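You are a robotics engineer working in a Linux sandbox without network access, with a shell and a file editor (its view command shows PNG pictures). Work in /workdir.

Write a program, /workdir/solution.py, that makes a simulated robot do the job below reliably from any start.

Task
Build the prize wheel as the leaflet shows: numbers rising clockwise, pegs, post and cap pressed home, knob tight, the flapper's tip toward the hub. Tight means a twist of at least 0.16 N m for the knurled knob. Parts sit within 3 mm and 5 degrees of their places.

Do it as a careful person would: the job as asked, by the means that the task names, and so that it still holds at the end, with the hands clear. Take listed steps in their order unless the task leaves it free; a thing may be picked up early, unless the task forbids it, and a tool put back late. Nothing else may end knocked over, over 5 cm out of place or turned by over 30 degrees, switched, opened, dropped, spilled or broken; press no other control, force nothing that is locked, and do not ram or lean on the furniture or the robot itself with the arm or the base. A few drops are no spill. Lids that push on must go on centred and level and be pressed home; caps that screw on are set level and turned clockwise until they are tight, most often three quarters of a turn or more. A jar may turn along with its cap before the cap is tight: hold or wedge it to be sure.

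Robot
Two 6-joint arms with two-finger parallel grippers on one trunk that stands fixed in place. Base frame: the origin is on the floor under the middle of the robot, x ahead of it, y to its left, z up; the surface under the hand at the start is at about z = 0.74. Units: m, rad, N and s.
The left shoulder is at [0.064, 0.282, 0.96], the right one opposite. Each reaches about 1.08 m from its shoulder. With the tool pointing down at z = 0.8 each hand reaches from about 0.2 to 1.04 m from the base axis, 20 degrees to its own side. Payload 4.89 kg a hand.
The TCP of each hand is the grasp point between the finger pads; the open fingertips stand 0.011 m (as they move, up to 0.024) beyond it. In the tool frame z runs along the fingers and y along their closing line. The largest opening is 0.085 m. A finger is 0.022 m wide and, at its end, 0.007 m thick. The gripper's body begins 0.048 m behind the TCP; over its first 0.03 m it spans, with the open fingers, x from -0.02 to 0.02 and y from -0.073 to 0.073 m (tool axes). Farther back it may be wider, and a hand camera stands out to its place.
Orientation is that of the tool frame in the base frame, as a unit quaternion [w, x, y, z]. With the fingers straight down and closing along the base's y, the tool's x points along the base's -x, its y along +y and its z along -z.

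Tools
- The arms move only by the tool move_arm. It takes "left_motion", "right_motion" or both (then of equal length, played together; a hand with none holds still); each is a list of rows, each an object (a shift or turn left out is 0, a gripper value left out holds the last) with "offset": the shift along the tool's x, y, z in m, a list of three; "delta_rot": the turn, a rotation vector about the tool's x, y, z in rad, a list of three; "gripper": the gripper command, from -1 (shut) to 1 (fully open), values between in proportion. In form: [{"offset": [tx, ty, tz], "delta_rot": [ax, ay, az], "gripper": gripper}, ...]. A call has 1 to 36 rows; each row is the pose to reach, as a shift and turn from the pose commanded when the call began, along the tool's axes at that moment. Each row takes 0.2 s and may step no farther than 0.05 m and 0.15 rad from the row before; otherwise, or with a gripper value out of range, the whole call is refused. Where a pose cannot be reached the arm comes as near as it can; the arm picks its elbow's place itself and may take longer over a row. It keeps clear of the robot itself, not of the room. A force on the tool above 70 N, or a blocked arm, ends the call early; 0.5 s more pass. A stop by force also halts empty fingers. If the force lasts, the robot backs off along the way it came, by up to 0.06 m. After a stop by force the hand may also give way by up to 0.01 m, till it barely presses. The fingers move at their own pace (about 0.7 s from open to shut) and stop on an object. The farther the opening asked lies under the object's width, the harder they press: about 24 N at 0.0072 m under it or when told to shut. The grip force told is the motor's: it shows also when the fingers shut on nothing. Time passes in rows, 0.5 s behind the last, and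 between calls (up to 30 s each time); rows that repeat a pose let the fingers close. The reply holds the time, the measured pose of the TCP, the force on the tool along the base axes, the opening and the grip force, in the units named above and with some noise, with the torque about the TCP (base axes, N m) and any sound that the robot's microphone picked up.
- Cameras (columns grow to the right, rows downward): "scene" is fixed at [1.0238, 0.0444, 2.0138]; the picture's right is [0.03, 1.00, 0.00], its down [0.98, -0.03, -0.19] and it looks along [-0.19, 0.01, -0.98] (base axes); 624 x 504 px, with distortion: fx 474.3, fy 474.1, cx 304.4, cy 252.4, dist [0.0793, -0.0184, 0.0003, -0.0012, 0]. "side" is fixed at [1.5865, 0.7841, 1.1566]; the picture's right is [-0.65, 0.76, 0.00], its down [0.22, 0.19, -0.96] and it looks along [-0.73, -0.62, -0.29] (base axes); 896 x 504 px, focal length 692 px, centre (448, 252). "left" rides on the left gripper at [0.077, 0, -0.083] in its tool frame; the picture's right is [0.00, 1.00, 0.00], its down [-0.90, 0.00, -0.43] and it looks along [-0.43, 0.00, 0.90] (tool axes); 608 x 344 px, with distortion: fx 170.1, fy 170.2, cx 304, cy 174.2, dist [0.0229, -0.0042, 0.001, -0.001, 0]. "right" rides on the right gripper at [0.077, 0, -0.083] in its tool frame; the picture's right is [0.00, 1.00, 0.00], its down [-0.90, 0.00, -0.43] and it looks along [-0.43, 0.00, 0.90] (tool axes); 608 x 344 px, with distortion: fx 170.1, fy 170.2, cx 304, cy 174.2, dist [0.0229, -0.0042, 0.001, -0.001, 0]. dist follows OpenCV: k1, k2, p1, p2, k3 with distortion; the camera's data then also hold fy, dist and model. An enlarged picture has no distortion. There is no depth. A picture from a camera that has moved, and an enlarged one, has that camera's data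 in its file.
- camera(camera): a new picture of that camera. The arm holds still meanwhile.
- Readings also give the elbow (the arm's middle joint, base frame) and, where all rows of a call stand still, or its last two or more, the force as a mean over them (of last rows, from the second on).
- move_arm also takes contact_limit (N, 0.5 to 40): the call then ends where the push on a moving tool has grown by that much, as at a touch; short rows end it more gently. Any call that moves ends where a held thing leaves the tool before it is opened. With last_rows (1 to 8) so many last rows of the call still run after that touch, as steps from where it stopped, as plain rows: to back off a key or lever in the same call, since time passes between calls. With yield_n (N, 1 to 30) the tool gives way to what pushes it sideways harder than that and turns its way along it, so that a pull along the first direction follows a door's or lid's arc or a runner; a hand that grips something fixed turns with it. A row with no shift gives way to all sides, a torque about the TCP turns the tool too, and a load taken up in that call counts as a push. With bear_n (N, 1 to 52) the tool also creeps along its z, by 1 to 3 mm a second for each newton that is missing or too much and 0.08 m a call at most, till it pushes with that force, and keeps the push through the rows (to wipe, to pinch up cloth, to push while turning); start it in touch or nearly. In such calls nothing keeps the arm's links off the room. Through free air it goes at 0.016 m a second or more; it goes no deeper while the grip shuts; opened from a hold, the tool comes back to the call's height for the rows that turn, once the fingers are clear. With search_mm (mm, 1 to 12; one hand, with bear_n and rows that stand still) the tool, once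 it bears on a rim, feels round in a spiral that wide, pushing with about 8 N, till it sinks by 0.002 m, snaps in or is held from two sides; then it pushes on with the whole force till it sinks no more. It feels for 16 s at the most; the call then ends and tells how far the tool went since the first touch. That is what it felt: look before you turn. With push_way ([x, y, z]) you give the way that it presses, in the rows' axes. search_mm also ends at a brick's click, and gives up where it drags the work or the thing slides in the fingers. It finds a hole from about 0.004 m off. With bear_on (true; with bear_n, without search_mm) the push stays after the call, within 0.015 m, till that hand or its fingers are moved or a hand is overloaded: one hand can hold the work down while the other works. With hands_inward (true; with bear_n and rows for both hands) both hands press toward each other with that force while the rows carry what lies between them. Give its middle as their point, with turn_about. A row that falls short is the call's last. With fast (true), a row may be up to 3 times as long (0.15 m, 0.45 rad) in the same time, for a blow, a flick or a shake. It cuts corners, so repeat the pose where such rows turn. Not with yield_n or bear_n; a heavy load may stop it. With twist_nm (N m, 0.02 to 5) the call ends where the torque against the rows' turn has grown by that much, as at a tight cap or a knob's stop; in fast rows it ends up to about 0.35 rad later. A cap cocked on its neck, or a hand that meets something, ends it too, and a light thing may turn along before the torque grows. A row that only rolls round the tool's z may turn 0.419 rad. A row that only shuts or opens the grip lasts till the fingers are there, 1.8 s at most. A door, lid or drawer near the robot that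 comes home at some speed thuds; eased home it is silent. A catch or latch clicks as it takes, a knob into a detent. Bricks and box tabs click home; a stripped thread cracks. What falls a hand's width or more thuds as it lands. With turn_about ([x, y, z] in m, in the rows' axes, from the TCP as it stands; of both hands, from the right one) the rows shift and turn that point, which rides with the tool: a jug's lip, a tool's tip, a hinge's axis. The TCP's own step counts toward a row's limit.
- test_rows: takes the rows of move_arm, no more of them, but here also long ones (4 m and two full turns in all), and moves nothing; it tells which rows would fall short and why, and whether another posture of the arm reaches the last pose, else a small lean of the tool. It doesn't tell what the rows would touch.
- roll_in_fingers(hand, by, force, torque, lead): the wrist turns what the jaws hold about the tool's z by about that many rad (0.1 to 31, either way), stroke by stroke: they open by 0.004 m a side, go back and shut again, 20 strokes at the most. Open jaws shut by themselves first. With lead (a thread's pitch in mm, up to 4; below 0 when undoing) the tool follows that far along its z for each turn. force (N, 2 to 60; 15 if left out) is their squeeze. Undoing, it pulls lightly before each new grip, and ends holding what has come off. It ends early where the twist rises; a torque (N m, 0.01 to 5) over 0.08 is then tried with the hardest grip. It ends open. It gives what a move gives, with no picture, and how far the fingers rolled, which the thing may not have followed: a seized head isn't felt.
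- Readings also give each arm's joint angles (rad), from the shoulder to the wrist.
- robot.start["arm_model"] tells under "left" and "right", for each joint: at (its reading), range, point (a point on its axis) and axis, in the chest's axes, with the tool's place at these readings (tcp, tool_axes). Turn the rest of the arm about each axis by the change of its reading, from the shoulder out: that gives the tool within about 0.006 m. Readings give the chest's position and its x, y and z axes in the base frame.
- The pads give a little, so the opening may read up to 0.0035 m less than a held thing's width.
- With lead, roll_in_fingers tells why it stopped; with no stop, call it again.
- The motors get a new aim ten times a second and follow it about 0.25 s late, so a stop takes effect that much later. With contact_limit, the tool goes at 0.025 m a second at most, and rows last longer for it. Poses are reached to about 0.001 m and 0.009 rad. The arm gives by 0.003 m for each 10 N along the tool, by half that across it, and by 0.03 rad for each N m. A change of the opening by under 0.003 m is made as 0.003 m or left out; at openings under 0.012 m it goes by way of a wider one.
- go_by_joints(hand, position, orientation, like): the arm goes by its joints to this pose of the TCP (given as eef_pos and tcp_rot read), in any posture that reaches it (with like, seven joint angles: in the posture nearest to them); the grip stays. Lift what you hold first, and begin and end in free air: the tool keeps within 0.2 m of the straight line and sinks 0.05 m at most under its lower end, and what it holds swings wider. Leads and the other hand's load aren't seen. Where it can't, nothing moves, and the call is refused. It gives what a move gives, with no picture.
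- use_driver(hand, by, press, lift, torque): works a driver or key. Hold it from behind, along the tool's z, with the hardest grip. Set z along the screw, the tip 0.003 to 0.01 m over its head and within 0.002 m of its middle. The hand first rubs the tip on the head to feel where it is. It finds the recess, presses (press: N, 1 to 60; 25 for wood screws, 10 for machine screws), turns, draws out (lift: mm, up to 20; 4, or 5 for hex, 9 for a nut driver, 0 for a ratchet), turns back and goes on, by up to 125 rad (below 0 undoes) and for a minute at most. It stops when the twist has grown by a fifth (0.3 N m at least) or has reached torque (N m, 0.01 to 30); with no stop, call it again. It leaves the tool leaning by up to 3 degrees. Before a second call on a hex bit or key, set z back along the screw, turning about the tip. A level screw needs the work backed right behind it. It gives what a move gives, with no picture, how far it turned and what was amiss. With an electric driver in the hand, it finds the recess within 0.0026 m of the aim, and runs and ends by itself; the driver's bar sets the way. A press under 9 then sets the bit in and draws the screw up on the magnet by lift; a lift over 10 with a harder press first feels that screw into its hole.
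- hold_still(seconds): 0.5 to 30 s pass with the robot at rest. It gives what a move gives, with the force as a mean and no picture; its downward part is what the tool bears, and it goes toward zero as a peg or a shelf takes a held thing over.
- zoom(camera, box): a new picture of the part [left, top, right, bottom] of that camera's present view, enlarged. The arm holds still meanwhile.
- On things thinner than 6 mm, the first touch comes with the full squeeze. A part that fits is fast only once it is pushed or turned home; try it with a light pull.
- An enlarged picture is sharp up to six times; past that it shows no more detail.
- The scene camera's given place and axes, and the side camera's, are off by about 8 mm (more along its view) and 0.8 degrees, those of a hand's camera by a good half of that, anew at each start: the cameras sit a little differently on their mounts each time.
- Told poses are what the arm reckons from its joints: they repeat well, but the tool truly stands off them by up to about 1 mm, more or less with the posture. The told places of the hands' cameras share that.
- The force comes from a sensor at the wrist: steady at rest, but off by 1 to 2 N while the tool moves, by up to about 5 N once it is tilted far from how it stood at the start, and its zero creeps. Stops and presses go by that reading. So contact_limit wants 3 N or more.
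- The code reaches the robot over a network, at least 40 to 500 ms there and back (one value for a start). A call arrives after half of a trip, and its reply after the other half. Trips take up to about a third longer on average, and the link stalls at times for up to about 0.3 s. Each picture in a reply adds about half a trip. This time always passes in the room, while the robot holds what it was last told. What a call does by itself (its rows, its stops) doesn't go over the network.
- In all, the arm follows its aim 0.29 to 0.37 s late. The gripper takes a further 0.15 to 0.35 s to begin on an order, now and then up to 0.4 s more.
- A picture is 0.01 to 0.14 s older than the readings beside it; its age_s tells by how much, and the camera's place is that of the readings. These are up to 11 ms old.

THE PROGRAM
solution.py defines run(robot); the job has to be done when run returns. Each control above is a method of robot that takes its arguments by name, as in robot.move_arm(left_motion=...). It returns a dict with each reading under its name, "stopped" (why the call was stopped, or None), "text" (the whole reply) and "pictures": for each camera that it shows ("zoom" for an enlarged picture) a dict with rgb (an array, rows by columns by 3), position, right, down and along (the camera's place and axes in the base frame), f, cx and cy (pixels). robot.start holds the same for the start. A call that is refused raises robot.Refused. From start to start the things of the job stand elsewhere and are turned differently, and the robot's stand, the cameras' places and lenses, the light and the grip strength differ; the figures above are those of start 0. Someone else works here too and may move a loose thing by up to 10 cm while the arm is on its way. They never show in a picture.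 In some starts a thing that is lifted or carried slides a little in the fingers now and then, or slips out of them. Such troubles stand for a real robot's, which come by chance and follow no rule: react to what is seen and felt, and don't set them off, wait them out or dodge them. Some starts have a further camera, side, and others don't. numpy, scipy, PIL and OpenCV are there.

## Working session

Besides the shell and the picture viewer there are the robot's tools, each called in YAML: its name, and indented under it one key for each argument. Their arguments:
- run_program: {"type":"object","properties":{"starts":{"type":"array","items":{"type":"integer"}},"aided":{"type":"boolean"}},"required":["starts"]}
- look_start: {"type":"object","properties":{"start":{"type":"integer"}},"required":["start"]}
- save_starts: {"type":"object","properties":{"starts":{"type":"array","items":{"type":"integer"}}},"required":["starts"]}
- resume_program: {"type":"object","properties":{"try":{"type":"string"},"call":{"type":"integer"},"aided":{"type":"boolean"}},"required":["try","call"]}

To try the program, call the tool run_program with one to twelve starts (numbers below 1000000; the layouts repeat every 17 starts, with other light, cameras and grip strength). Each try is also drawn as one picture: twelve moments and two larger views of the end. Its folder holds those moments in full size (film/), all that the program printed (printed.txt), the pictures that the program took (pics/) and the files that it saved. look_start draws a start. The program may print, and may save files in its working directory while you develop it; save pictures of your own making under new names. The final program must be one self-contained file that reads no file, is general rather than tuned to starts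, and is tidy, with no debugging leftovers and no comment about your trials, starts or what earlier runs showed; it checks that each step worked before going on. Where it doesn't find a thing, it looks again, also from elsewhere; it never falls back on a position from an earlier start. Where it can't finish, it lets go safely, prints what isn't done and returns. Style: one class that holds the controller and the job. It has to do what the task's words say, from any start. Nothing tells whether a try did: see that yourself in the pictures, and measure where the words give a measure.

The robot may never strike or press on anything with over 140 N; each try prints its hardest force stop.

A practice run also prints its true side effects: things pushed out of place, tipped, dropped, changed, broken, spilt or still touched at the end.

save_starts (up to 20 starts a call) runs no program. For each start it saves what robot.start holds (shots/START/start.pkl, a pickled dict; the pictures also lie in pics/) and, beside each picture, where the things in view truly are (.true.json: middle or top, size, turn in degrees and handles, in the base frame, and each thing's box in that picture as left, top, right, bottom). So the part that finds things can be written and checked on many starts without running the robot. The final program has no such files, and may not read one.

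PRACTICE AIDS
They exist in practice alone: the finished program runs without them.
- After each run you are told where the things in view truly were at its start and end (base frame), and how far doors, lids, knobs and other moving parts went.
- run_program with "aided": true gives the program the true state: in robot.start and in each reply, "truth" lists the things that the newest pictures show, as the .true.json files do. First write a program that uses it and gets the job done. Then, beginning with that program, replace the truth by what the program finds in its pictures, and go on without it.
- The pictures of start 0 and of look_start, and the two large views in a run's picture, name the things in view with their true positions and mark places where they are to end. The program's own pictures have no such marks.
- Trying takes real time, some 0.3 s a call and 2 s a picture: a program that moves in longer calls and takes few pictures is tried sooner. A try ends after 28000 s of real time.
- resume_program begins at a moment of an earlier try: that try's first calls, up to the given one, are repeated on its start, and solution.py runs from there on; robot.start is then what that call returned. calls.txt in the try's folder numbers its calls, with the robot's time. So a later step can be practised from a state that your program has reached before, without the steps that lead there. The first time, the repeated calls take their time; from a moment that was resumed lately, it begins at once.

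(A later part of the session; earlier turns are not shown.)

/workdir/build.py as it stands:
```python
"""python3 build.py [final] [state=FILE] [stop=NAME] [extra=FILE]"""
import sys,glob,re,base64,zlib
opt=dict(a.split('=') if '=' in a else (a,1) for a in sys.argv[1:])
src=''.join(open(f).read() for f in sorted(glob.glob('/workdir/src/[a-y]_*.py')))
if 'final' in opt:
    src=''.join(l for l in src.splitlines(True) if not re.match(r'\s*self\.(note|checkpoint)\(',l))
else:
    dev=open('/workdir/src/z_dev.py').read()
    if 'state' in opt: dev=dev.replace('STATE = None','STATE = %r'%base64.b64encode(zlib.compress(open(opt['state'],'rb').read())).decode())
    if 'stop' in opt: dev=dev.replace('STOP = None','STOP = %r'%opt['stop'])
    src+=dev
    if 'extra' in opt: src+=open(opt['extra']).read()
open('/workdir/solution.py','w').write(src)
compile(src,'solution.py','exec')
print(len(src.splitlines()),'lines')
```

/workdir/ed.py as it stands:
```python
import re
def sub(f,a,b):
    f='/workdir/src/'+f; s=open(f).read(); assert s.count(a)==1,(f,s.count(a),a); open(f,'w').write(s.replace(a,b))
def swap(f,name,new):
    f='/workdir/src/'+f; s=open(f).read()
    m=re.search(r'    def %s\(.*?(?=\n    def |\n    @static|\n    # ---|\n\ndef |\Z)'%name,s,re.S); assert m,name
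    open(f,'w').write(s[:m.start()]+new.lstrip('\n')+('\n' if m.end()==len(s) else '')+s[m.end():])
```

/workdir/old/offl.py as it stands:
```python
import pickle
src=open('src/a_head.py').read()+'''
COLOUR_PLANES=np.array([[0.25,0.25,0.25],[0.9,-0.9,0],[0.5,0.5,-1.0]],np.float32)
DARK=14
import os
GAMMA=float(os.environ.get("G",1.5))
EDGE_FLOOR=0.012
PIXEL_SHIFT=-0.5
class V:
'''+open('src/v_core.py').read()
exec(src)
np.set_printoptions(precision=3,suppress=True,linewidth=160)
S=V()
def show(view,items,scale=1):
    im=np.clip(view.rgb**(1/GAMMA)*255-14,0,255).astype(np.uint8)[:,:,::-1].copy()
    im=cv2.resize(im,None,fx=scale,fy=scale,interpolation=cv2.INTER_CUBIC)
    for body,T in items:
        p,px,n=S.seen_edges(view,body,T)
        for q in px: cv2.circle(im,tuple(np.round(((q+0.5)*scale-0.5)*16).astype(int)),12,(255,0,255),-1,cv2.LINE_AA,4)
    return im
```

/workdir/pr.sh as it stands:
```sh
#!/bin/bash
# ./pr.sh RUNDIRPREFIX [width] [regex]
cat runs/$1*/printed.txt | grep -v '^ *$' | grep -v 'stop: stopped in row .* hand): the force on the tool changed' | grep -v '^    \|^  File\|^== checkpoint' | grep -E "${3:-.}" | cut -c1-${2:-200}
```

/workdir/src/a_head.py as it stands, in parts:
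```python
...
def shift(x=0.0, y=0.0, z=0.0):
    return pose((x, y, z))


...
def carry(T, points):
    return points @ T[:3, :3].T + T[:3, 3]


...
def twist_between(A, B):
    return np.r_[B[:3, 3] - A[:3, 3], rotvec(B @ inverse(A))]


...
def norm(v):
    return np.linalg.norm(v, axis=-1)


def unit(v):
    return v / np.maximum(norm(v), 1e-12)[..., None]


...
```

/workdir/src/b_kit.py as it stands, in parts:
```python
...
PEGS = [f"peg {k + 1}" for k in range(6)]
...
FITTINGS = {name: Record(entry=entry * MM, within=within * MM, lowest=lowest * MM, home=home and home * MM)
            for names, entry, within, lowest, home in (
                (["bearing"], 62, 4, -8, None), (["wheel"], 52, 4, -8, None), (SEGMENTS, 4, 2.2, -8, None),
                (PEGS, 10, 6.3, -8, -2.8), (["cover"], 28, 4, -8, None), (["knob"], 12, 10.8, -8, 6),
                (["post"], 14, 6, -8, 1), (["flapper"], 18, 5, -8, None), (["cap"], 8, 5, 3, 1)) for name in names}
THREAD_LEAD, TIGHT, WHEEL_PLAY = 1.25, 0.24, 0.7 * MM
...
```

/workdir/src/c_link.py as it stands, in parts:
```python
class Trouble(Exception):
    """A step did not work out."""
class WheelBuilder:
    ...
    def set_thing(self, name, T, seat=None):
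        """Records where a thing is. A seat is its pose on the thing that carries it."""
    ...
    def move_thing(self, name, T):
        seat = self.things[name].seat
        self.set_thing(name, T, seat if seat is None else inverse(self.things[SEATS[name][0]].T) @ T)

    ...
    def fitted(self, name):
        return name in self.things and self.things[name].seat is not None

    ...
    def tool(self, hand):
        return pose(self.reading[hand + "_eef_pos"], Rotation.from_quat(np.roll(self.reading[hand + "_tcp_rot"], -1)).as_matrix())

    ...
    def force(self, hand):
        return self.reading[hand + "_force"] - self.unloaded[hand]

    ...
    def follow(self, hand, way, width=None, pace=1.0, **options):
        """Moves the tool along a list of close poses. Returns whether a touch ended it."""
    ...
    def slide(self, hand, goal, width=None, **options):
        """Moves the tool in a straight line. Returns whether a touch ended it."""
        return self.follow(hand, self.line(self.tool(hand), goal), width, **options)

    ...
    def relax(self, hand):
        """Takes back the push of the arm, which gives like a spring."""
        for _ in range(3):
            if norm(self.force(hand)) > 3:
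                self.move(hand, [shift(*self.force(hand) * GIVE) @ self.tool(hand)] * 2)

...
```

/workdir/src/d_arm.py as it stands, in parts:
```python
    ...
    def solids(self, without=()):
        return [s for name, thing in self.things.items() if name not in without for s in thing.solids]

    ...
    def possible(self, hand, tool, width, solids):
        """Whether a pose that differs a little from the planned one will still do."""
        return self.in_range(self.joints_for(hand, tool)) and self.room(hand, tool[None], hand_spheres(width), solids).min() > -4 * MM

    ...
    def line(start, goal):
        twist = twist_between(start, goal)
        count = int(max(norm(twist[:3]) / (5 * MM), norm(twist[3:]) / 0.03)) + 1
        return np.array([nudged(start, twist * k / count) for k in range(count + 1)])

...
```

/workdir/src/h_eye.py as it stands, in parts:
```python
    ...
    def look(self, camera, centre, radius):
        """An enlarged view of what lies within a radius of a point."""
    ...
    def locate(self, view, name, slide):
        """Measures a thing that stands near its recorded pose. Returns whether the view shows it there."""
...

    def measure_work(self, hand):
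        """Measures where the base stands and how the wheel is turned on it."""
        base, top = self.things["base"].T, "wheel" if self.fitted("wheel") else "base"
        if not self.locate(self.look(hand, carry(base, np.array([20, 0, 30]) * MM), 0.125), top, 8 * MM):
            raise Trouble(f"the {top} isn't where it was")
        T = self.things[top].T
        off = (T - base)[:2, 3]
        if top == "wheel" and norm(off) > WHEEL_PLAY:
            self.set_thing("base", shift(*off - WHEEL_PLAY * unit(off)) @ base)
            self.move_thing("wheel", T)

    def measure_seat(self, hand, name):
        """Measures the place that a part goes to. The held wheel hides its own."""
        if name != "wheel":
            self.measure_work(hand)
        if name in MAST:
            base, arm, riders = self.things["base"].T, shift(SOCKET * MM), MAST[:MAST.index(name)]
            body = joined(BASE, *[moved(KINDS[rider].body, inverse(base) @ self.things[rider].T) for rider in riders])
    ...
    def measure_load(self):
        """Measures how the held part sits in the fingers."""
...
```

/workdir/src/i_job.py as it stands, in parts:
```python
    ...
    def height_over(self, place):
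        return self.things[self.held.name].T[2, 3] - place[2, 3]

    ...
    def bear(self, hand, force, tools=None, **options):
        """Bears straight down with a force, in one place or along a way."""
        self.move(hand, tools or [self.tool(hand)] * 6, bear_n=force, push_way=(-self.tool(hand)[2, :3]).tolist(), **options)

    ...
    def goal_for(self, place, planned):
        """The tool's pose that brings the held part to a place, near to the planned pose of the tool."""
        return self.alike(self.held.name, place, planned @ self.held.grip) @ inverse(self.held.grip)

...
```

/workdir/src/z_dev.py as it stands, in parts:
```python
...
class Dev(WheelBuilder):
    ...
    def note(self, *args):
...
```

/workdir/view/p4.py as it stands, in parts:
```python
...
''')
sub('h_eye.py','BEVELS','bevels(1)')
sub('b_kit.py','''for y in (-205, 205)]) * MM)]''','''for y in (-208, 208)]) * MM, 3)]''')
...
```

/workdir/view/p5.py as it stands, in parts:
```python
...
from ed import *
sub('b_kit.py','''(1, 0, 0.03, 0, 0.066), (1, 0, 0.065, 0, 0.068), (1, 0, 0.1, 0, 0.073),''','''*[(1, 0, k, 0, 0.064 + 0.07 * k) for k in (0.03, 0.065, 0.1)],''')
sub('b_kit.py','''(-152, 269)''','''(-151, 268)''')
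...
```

```bash
cd /workdir && python3 - <<'EOF'
from ed import *
sub('b_kit.py','(PEGS, 10, 6.3, -8, -2.8)','(PEGS, 10, 3, -8, -2.8)')
swap('i_job.py','insert','''
    def lower(self, way, place):
        """Lowers the held part till it meets something. Returns whether it has gone into the place.
        A peg's depth only tells that under a steady push, which takes up the wheel's rocking."""
        hand, name = self.held.hand, self.held.name
        self.follow(hand, way, contact_limit=5)
        self.note("down", name, self.height_over(place) / MM, self.force(hand), twist_between(way[-1], self.tool(hand)) / MM)
        if name in PEGS and self.height_over(place) > FITTINGS[name].within:
            self.bear(hand, 7)
            self.note("borne", name, self.height_over(place) / MM, self.force(hand))
        return -6.5 * MM < self.height_over(place) < FITTINGS[name].within

    def insert(self, place, planned, search):
        """Brings the held part into a place, with a last look at it just before it can meet a rim.
        Returns whether it went in."""
        hand, name, fitting = self.held.hand, self.held.name, FITTINGS[self.held.name]
        self.slide(hand, shift(z=fitting.entry + 8 * MM) @ self.goal_for(place, planned), contact_limit=5)
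        self.measure_load()
        goal = self.goal_for(place, planned)
        if not self.possible(hand, goal, self.held.width, self.solids([name])):
            raise Trouble(f"the {name} has slid too far in the fingers")
        over, end = shift(z=fitting.entry + 5 * MM) @ goal, shift(z=fitting.lowest) @ goal
        if self.lower([*self.line(self.tool(hand), over), *self.line(over, end)], place):
            return True
        if not search or self.height_over(place) < 0:
            return False
        self.bear(hand, 8, search_mm=4)
        self.note("searched", name, self.height_over(place) / MM, self.force(hand), twist_between(goal, self.tool(hand)) / MM)
        self.relax(hand)
        return self.lower(self.line(self.tool(hand), shift(z=min(fitting.lowest - self.height_over(place), 0)) @ self.tool(hand)), place)
''')
swap('h_eye.py','measure_work','''
    def measure_work(self, hand):
        """Measures where the base stands and how the wheel is turned on it."""
        base, top = self.things["base"].T, "wheel" if self.fitted("wheel") else "base"
        before, view = self.things[top].T, self.look(hand, carry(base, np.array([20, 0, 30]) * MM), 0.125)
        if not self.locate(view, top, 8 * MM):
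            raise Trouble(f"the {top} isn't where it was")
        T = self.things[top].T
        sight = unit((T - view.pose)[:3, 3])
        farther = (T - before)[:2, 3] @ unit(sight[:2])
        if abs(farther) < 4 * MM:  # a grazing view tells little about small shifts along it
            T = shift(*-farther * max(0.9 - 1.8 * sight[2] ** 2, 0) * unit(sight[:2])) @ T
        off = (T - base)[:2, 3]
        if top == "wheel" and norm(off) > WHEEL_PLAY:
            self.set_thing("base", shift(*off - WHEEL_PLAY * unit(off)) @ base)
        self.move_thing(top, T)
''')
EOF
for r in 170 174 175 177 179; do ./pr.sh 039_start$r 150 'touched|pressed|Setback|heard' | grep -B7 -A8 "doesn't go home" | head -24; echo; done
```

```text
[404 668s] pressed peg 4 36 True [  1.42  -1.26  -5.07   3.78 -15.67  -6.75] [-3.2 -3.  35.7]
[415 678s] touched peg 5 [ 0.42  0.34  2.55 -0.72  1.87  1.5 ] [0.4 0.  1.8]
[417 681s] pressed peg 5 12 False [ 1.12  0.74  0.65  3.3  -3.02 -0.36] [-0.6  1.3 13.1]
[419 684s] pressed peg 5 20 False [ 1.32  1.54  0.35  5.45 -8.62 -0.36] [-3.   0.9 21.3]
[421 693s] pressed peg 5 24 False [  1.12   2.04   0.05   6.16 -10.49  -0.36] [-2.3  1.4 22.9]
[423 701s] pressed peg 5 30 False [  0.92   2.34  -0.15   7.59 -14.22  -0.36] [-1.7  0.6 30.2]
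[425 710s] pressed peg 5 36 False [  0.92   3.14  -0.65  12.05 -14.66   2.22] [-3.1  1.5 36.7]
Setback: the peg 5 doesn't go home.
[451 735s] touched peg 5 [ 0.04  0.3   1.57  2.29 -3.28 -2.5 ] [0.6 0.9 0.9]
[453 738s] pressed peg 5 12 False [ 0.74  0.9   0.67  2.94 -7.71 -2.5 ] [-1.   1.  11.8]
[455 740s] pressed peg 5 20 False [ 0.64  1.7   0.27  0.15 -7.21 -2.5 ] [-0.6  0.  19.5]
[457 749s] pressed peg 5 24 False [ 0.64  2.1   0.07  2.94 -7.71 -2.5 ] [-1.5  1.6 23.4]
[459 758s] pressed peg 5 30 False [  1.04   2.6   -0.13   2.44 -10.49  -2.5 ] [-3.1  0.4 31.2]
[461 767s] pressed peg 5 36 False [  0.84   2.8   -0.43   4.73 -13.77  -2.5 ] [-3.7  2.3 37.3]
[462] heard snap peg 5
[472 776s] touched peg 6 [ 0.12 -0.45  2.1   6.72 -2.6   7.34] [-0.2 -0.2  1.6]


[489 904s] pressed peg 2 20 True [ 0.98  0.32 -4.65  0.22 -8.25 -1.26] [-0.5 -0.3 18.6]
[500 917s] touched peg 3 [ 0.43  0.17  1.69  1.1  -3.85  4.42] [ 0.2 -0.6  2.2]
[502 920s] pressed peg 3 12 False [ 0.73  0.27  0.69  1.64 -5.77  4.42] [-0.8 -1.3 10.5]
[504 923s] pressed peg 3 20 False [ 0.93 -0.03  0.19  0.27 -8.24  4.42] [-0.8 -2.2 18.5]
[506 932s] pressed peg 3 24 False [  1.73  -0.73  -0.31   3.29 -11.55   2.5 ] [ 0.7 -1.3 22.2]
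[508 941s] pressed peg 3 30 False [  2.43  -1.33  -0.61   1.36 -12.09   0.03] [ 0.3 -4.2 28.3]
[510 950s] pressed peg 3 36 False [  2.83  -2.23  -0.91   0.54 -16.48  -1.9 ] [ 0.7 -5.1 34.4]
Setback: the peg 3 doesn't go home.
[536 983s] touched peg 3 [ 0.02 -0.45  0.83 -2.18  5.94  2.73] [0.6 0.2 1.9]
[538 986s] pressed peg 3 12 False [ 0.62 -0.45  0.13 -4.06  1.88  2.73] [ 0.3 -1.  10.2]
[540] heard snap peg 3
[540 989s] pressed peg 3 20 True [ 1.82 -0.35 -3.97 -4.   -0.12  4.73] [-1.  -2.2 19.5]
[551 1002s] touched peg 4 [ 0.63  0.79  1.34  1.66  2.29 -3.12] [-0.6  0.3  2.3]
[553 1005s] pressed peg 4 12 False [ 0.63  0.39 -0.76  3.95  0.63 -3.12] [-0.5  0.8 12. ]
[555] heard snap peg 4
[555 1008s] pressed peg 4 20 True [ 0.93  0.89 -4.36  2.6  -3.63 -3.12] [ 0.3  0.  18.1]

[381 764s] pressed peg 3 20 True [ 0.67  0.46 -4.28 -0.53 -4.44  4.57] [-0.5 -0.9 18.8]
[392 778s] touched peg 4 [ 0.47  0.96  1.43  1.78  0.92 -0.5 ] [-0.4 -0.2  1.6]
[394 782s] pressed peg 4 12 False [ 0.27  0.86  0.73  3.61 -2.63 -0.5 ] [-2.7 -0.6 12.6]
[396 785s] pressed peg 4 20 False [ 0.07  1.16  0.43  5.45 -6.19 -0.5 ] [-2.2 -0.4 20.6]
[398 795s] pressed peg 4 24 False [ 0.17  1.16  0.33  6.31 -3.5   0.42] [-3.7  0.7 23.4]
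[400 804s] pressed peg 4 30 False [-0.23  1.56  0.03  7.28 -9.74  2.2 ] [-3.6  1.2 30.1]
[402 814s] pressed peg 4 36 False [-0.33  2.36 -0.37  7.29 -9.75  0.42] [-4.9  0.8 35.9]
Setback: the peg 4 doesn't go home.
[428 849s] touched peg 4 [-0.23 -0.22  0.59  0.    0.   -2.08] [-1.3  1.   2.8]
[430 852s] pressed peg 4 12 False [-0.33 -0.92 -0.01 -2.77 -0.55 -2.08] [-3.2  1.4 12. ]
[432] heard snap peg 4
[432 856s] pressed peg 4 20 True [-0.93 -0.02 -4.11 -5.   -3.88 -2.08] [-3.1  0.8 19.9]
[444 877s] touched peg 5 [ 0.29 -0.34  2.55 -0.66  1.89 -6.1 ] [0.1 1.1 2.2]
[446 880s] pressed peg 5 12 False [ 0.99 -0.54  0.95 -1.23 -2.55 -5.45] [ 0.1  0.4 12.3]
[448 884s] pressed peg 5 20 False [ 0.79 -0.44  0.55 -0.57 -4.44 -5.45] [-1.4 -1.8 21.1]
[450 893s] pressed peg 5 24 False [ 1.79 -0.64  0.35 -1.8  -6.98 -6.1 ] [-0.6 -0.7 24.7]

[347 626s] touched peg 1 [ 0.73 -0.33  1.35  1.96  3.48 -2.28] [-0.2 -0.2  1.7]
[349 629s] pressed peg 1 12 False [ 0.73 -0.43  0.65 -0.22 -4.47 -2.28] [-2.6  1.6 10.8]
[351 632s] pressed peg 1 20 False [ 0.23 -0.63  0.25 -0.44 -8.93 -0.54] [-2.1  1.8 19.2]
[353 641s] pressed peg 1 24 False [ 0.93  0.57  0.15 -0.44 -8.93 -0.54] [-3.3  3.  24.3]
[355 650s] pressed peg 1 30 False [  0.53   1.07  -0.15  -1.64 -15.14  -0.54] [-3.   2.7 29.4]
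[357 659s] pressed peg 1 36 False [  0.73   1.37  -0.75  -3.39 -14.16   2.18] [-4.4  4.7 36.9]
Setback: the peg 1 doesn't go home.
[384 691s] touched peg 1 [0.54 0.14 2.51 1.03 2.63 3.7 ] [0.2 0.1 1.9]
[386 694s] pressed peg 1 12 False [0.34 0.34 1.61 1.83 0.8  3.7 ] [-1.   0.1 11. ]
[388] heard snap peg 1
[388 697s] pressed peg 1 20 True [ 0.84  0.34 -3.19  4.25 -4.69  1.87] [-1.2  0.5 20. ]
[399 710s] touched peg 2 [ 0.38  0.44  3.59  2.47 -1.37 -2.72] [-0.1 -0.5  1.9]
[401 713s] pressed peg 2 12 False [  0.68  -0.06   1.39   0.83 -10.16  -2.72] [-0.1 -0.9 11. ]
[403] heard snap peg 2
[403 716s] pressed peg 2 20 True [  1.08   0.44  -3.01   1.93 -14.01  -2.72] [ 0.4 -0.2 20.4]
```

```bash
cd /workdir && python3 build.py && rm -rf old/src_0730 && cp -r src old/src_0730 && timeout 500 python3 t_plan.py 0 1 6 9 2>&1 | tail -20
```

```text
1915 lines
0 6s EARLY peg2:L+0/2.5>(0.64,0.27) EARLY peg3:R+0/2.5>(0.56,0.17) peg5:R+0/2.8>(0.54,0.26) peg1:L+0/3.8>(0.62,0.46)
1 9s peg1:R+0/2.6>(0.59,0.23) peg4:L+0/2.7>(0.40,-0.05) peg5:L+0/2.7>(0.31,-0.10) peg6:R+0/2.8>(0.29,0.12)
6 5s seg5:L-12/1.5T60 seg6:LDRAG(-0.14,-0.02)/6.1 peg4:L+25/3.0T-30 peg1:R+20/2.9>(0.59,-0.62)
9 6s EARLY peg3:R-40~/4.3>(0.72,-0.47) seg4:L-35/1.9T-120 seg5:L-24/1.6T-30 peg5:R+35/1.8T-30 peg1:R+0/2.8>(0.56,-0.46) peg4:R+15~/4.8>(0.52,0.23)
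```

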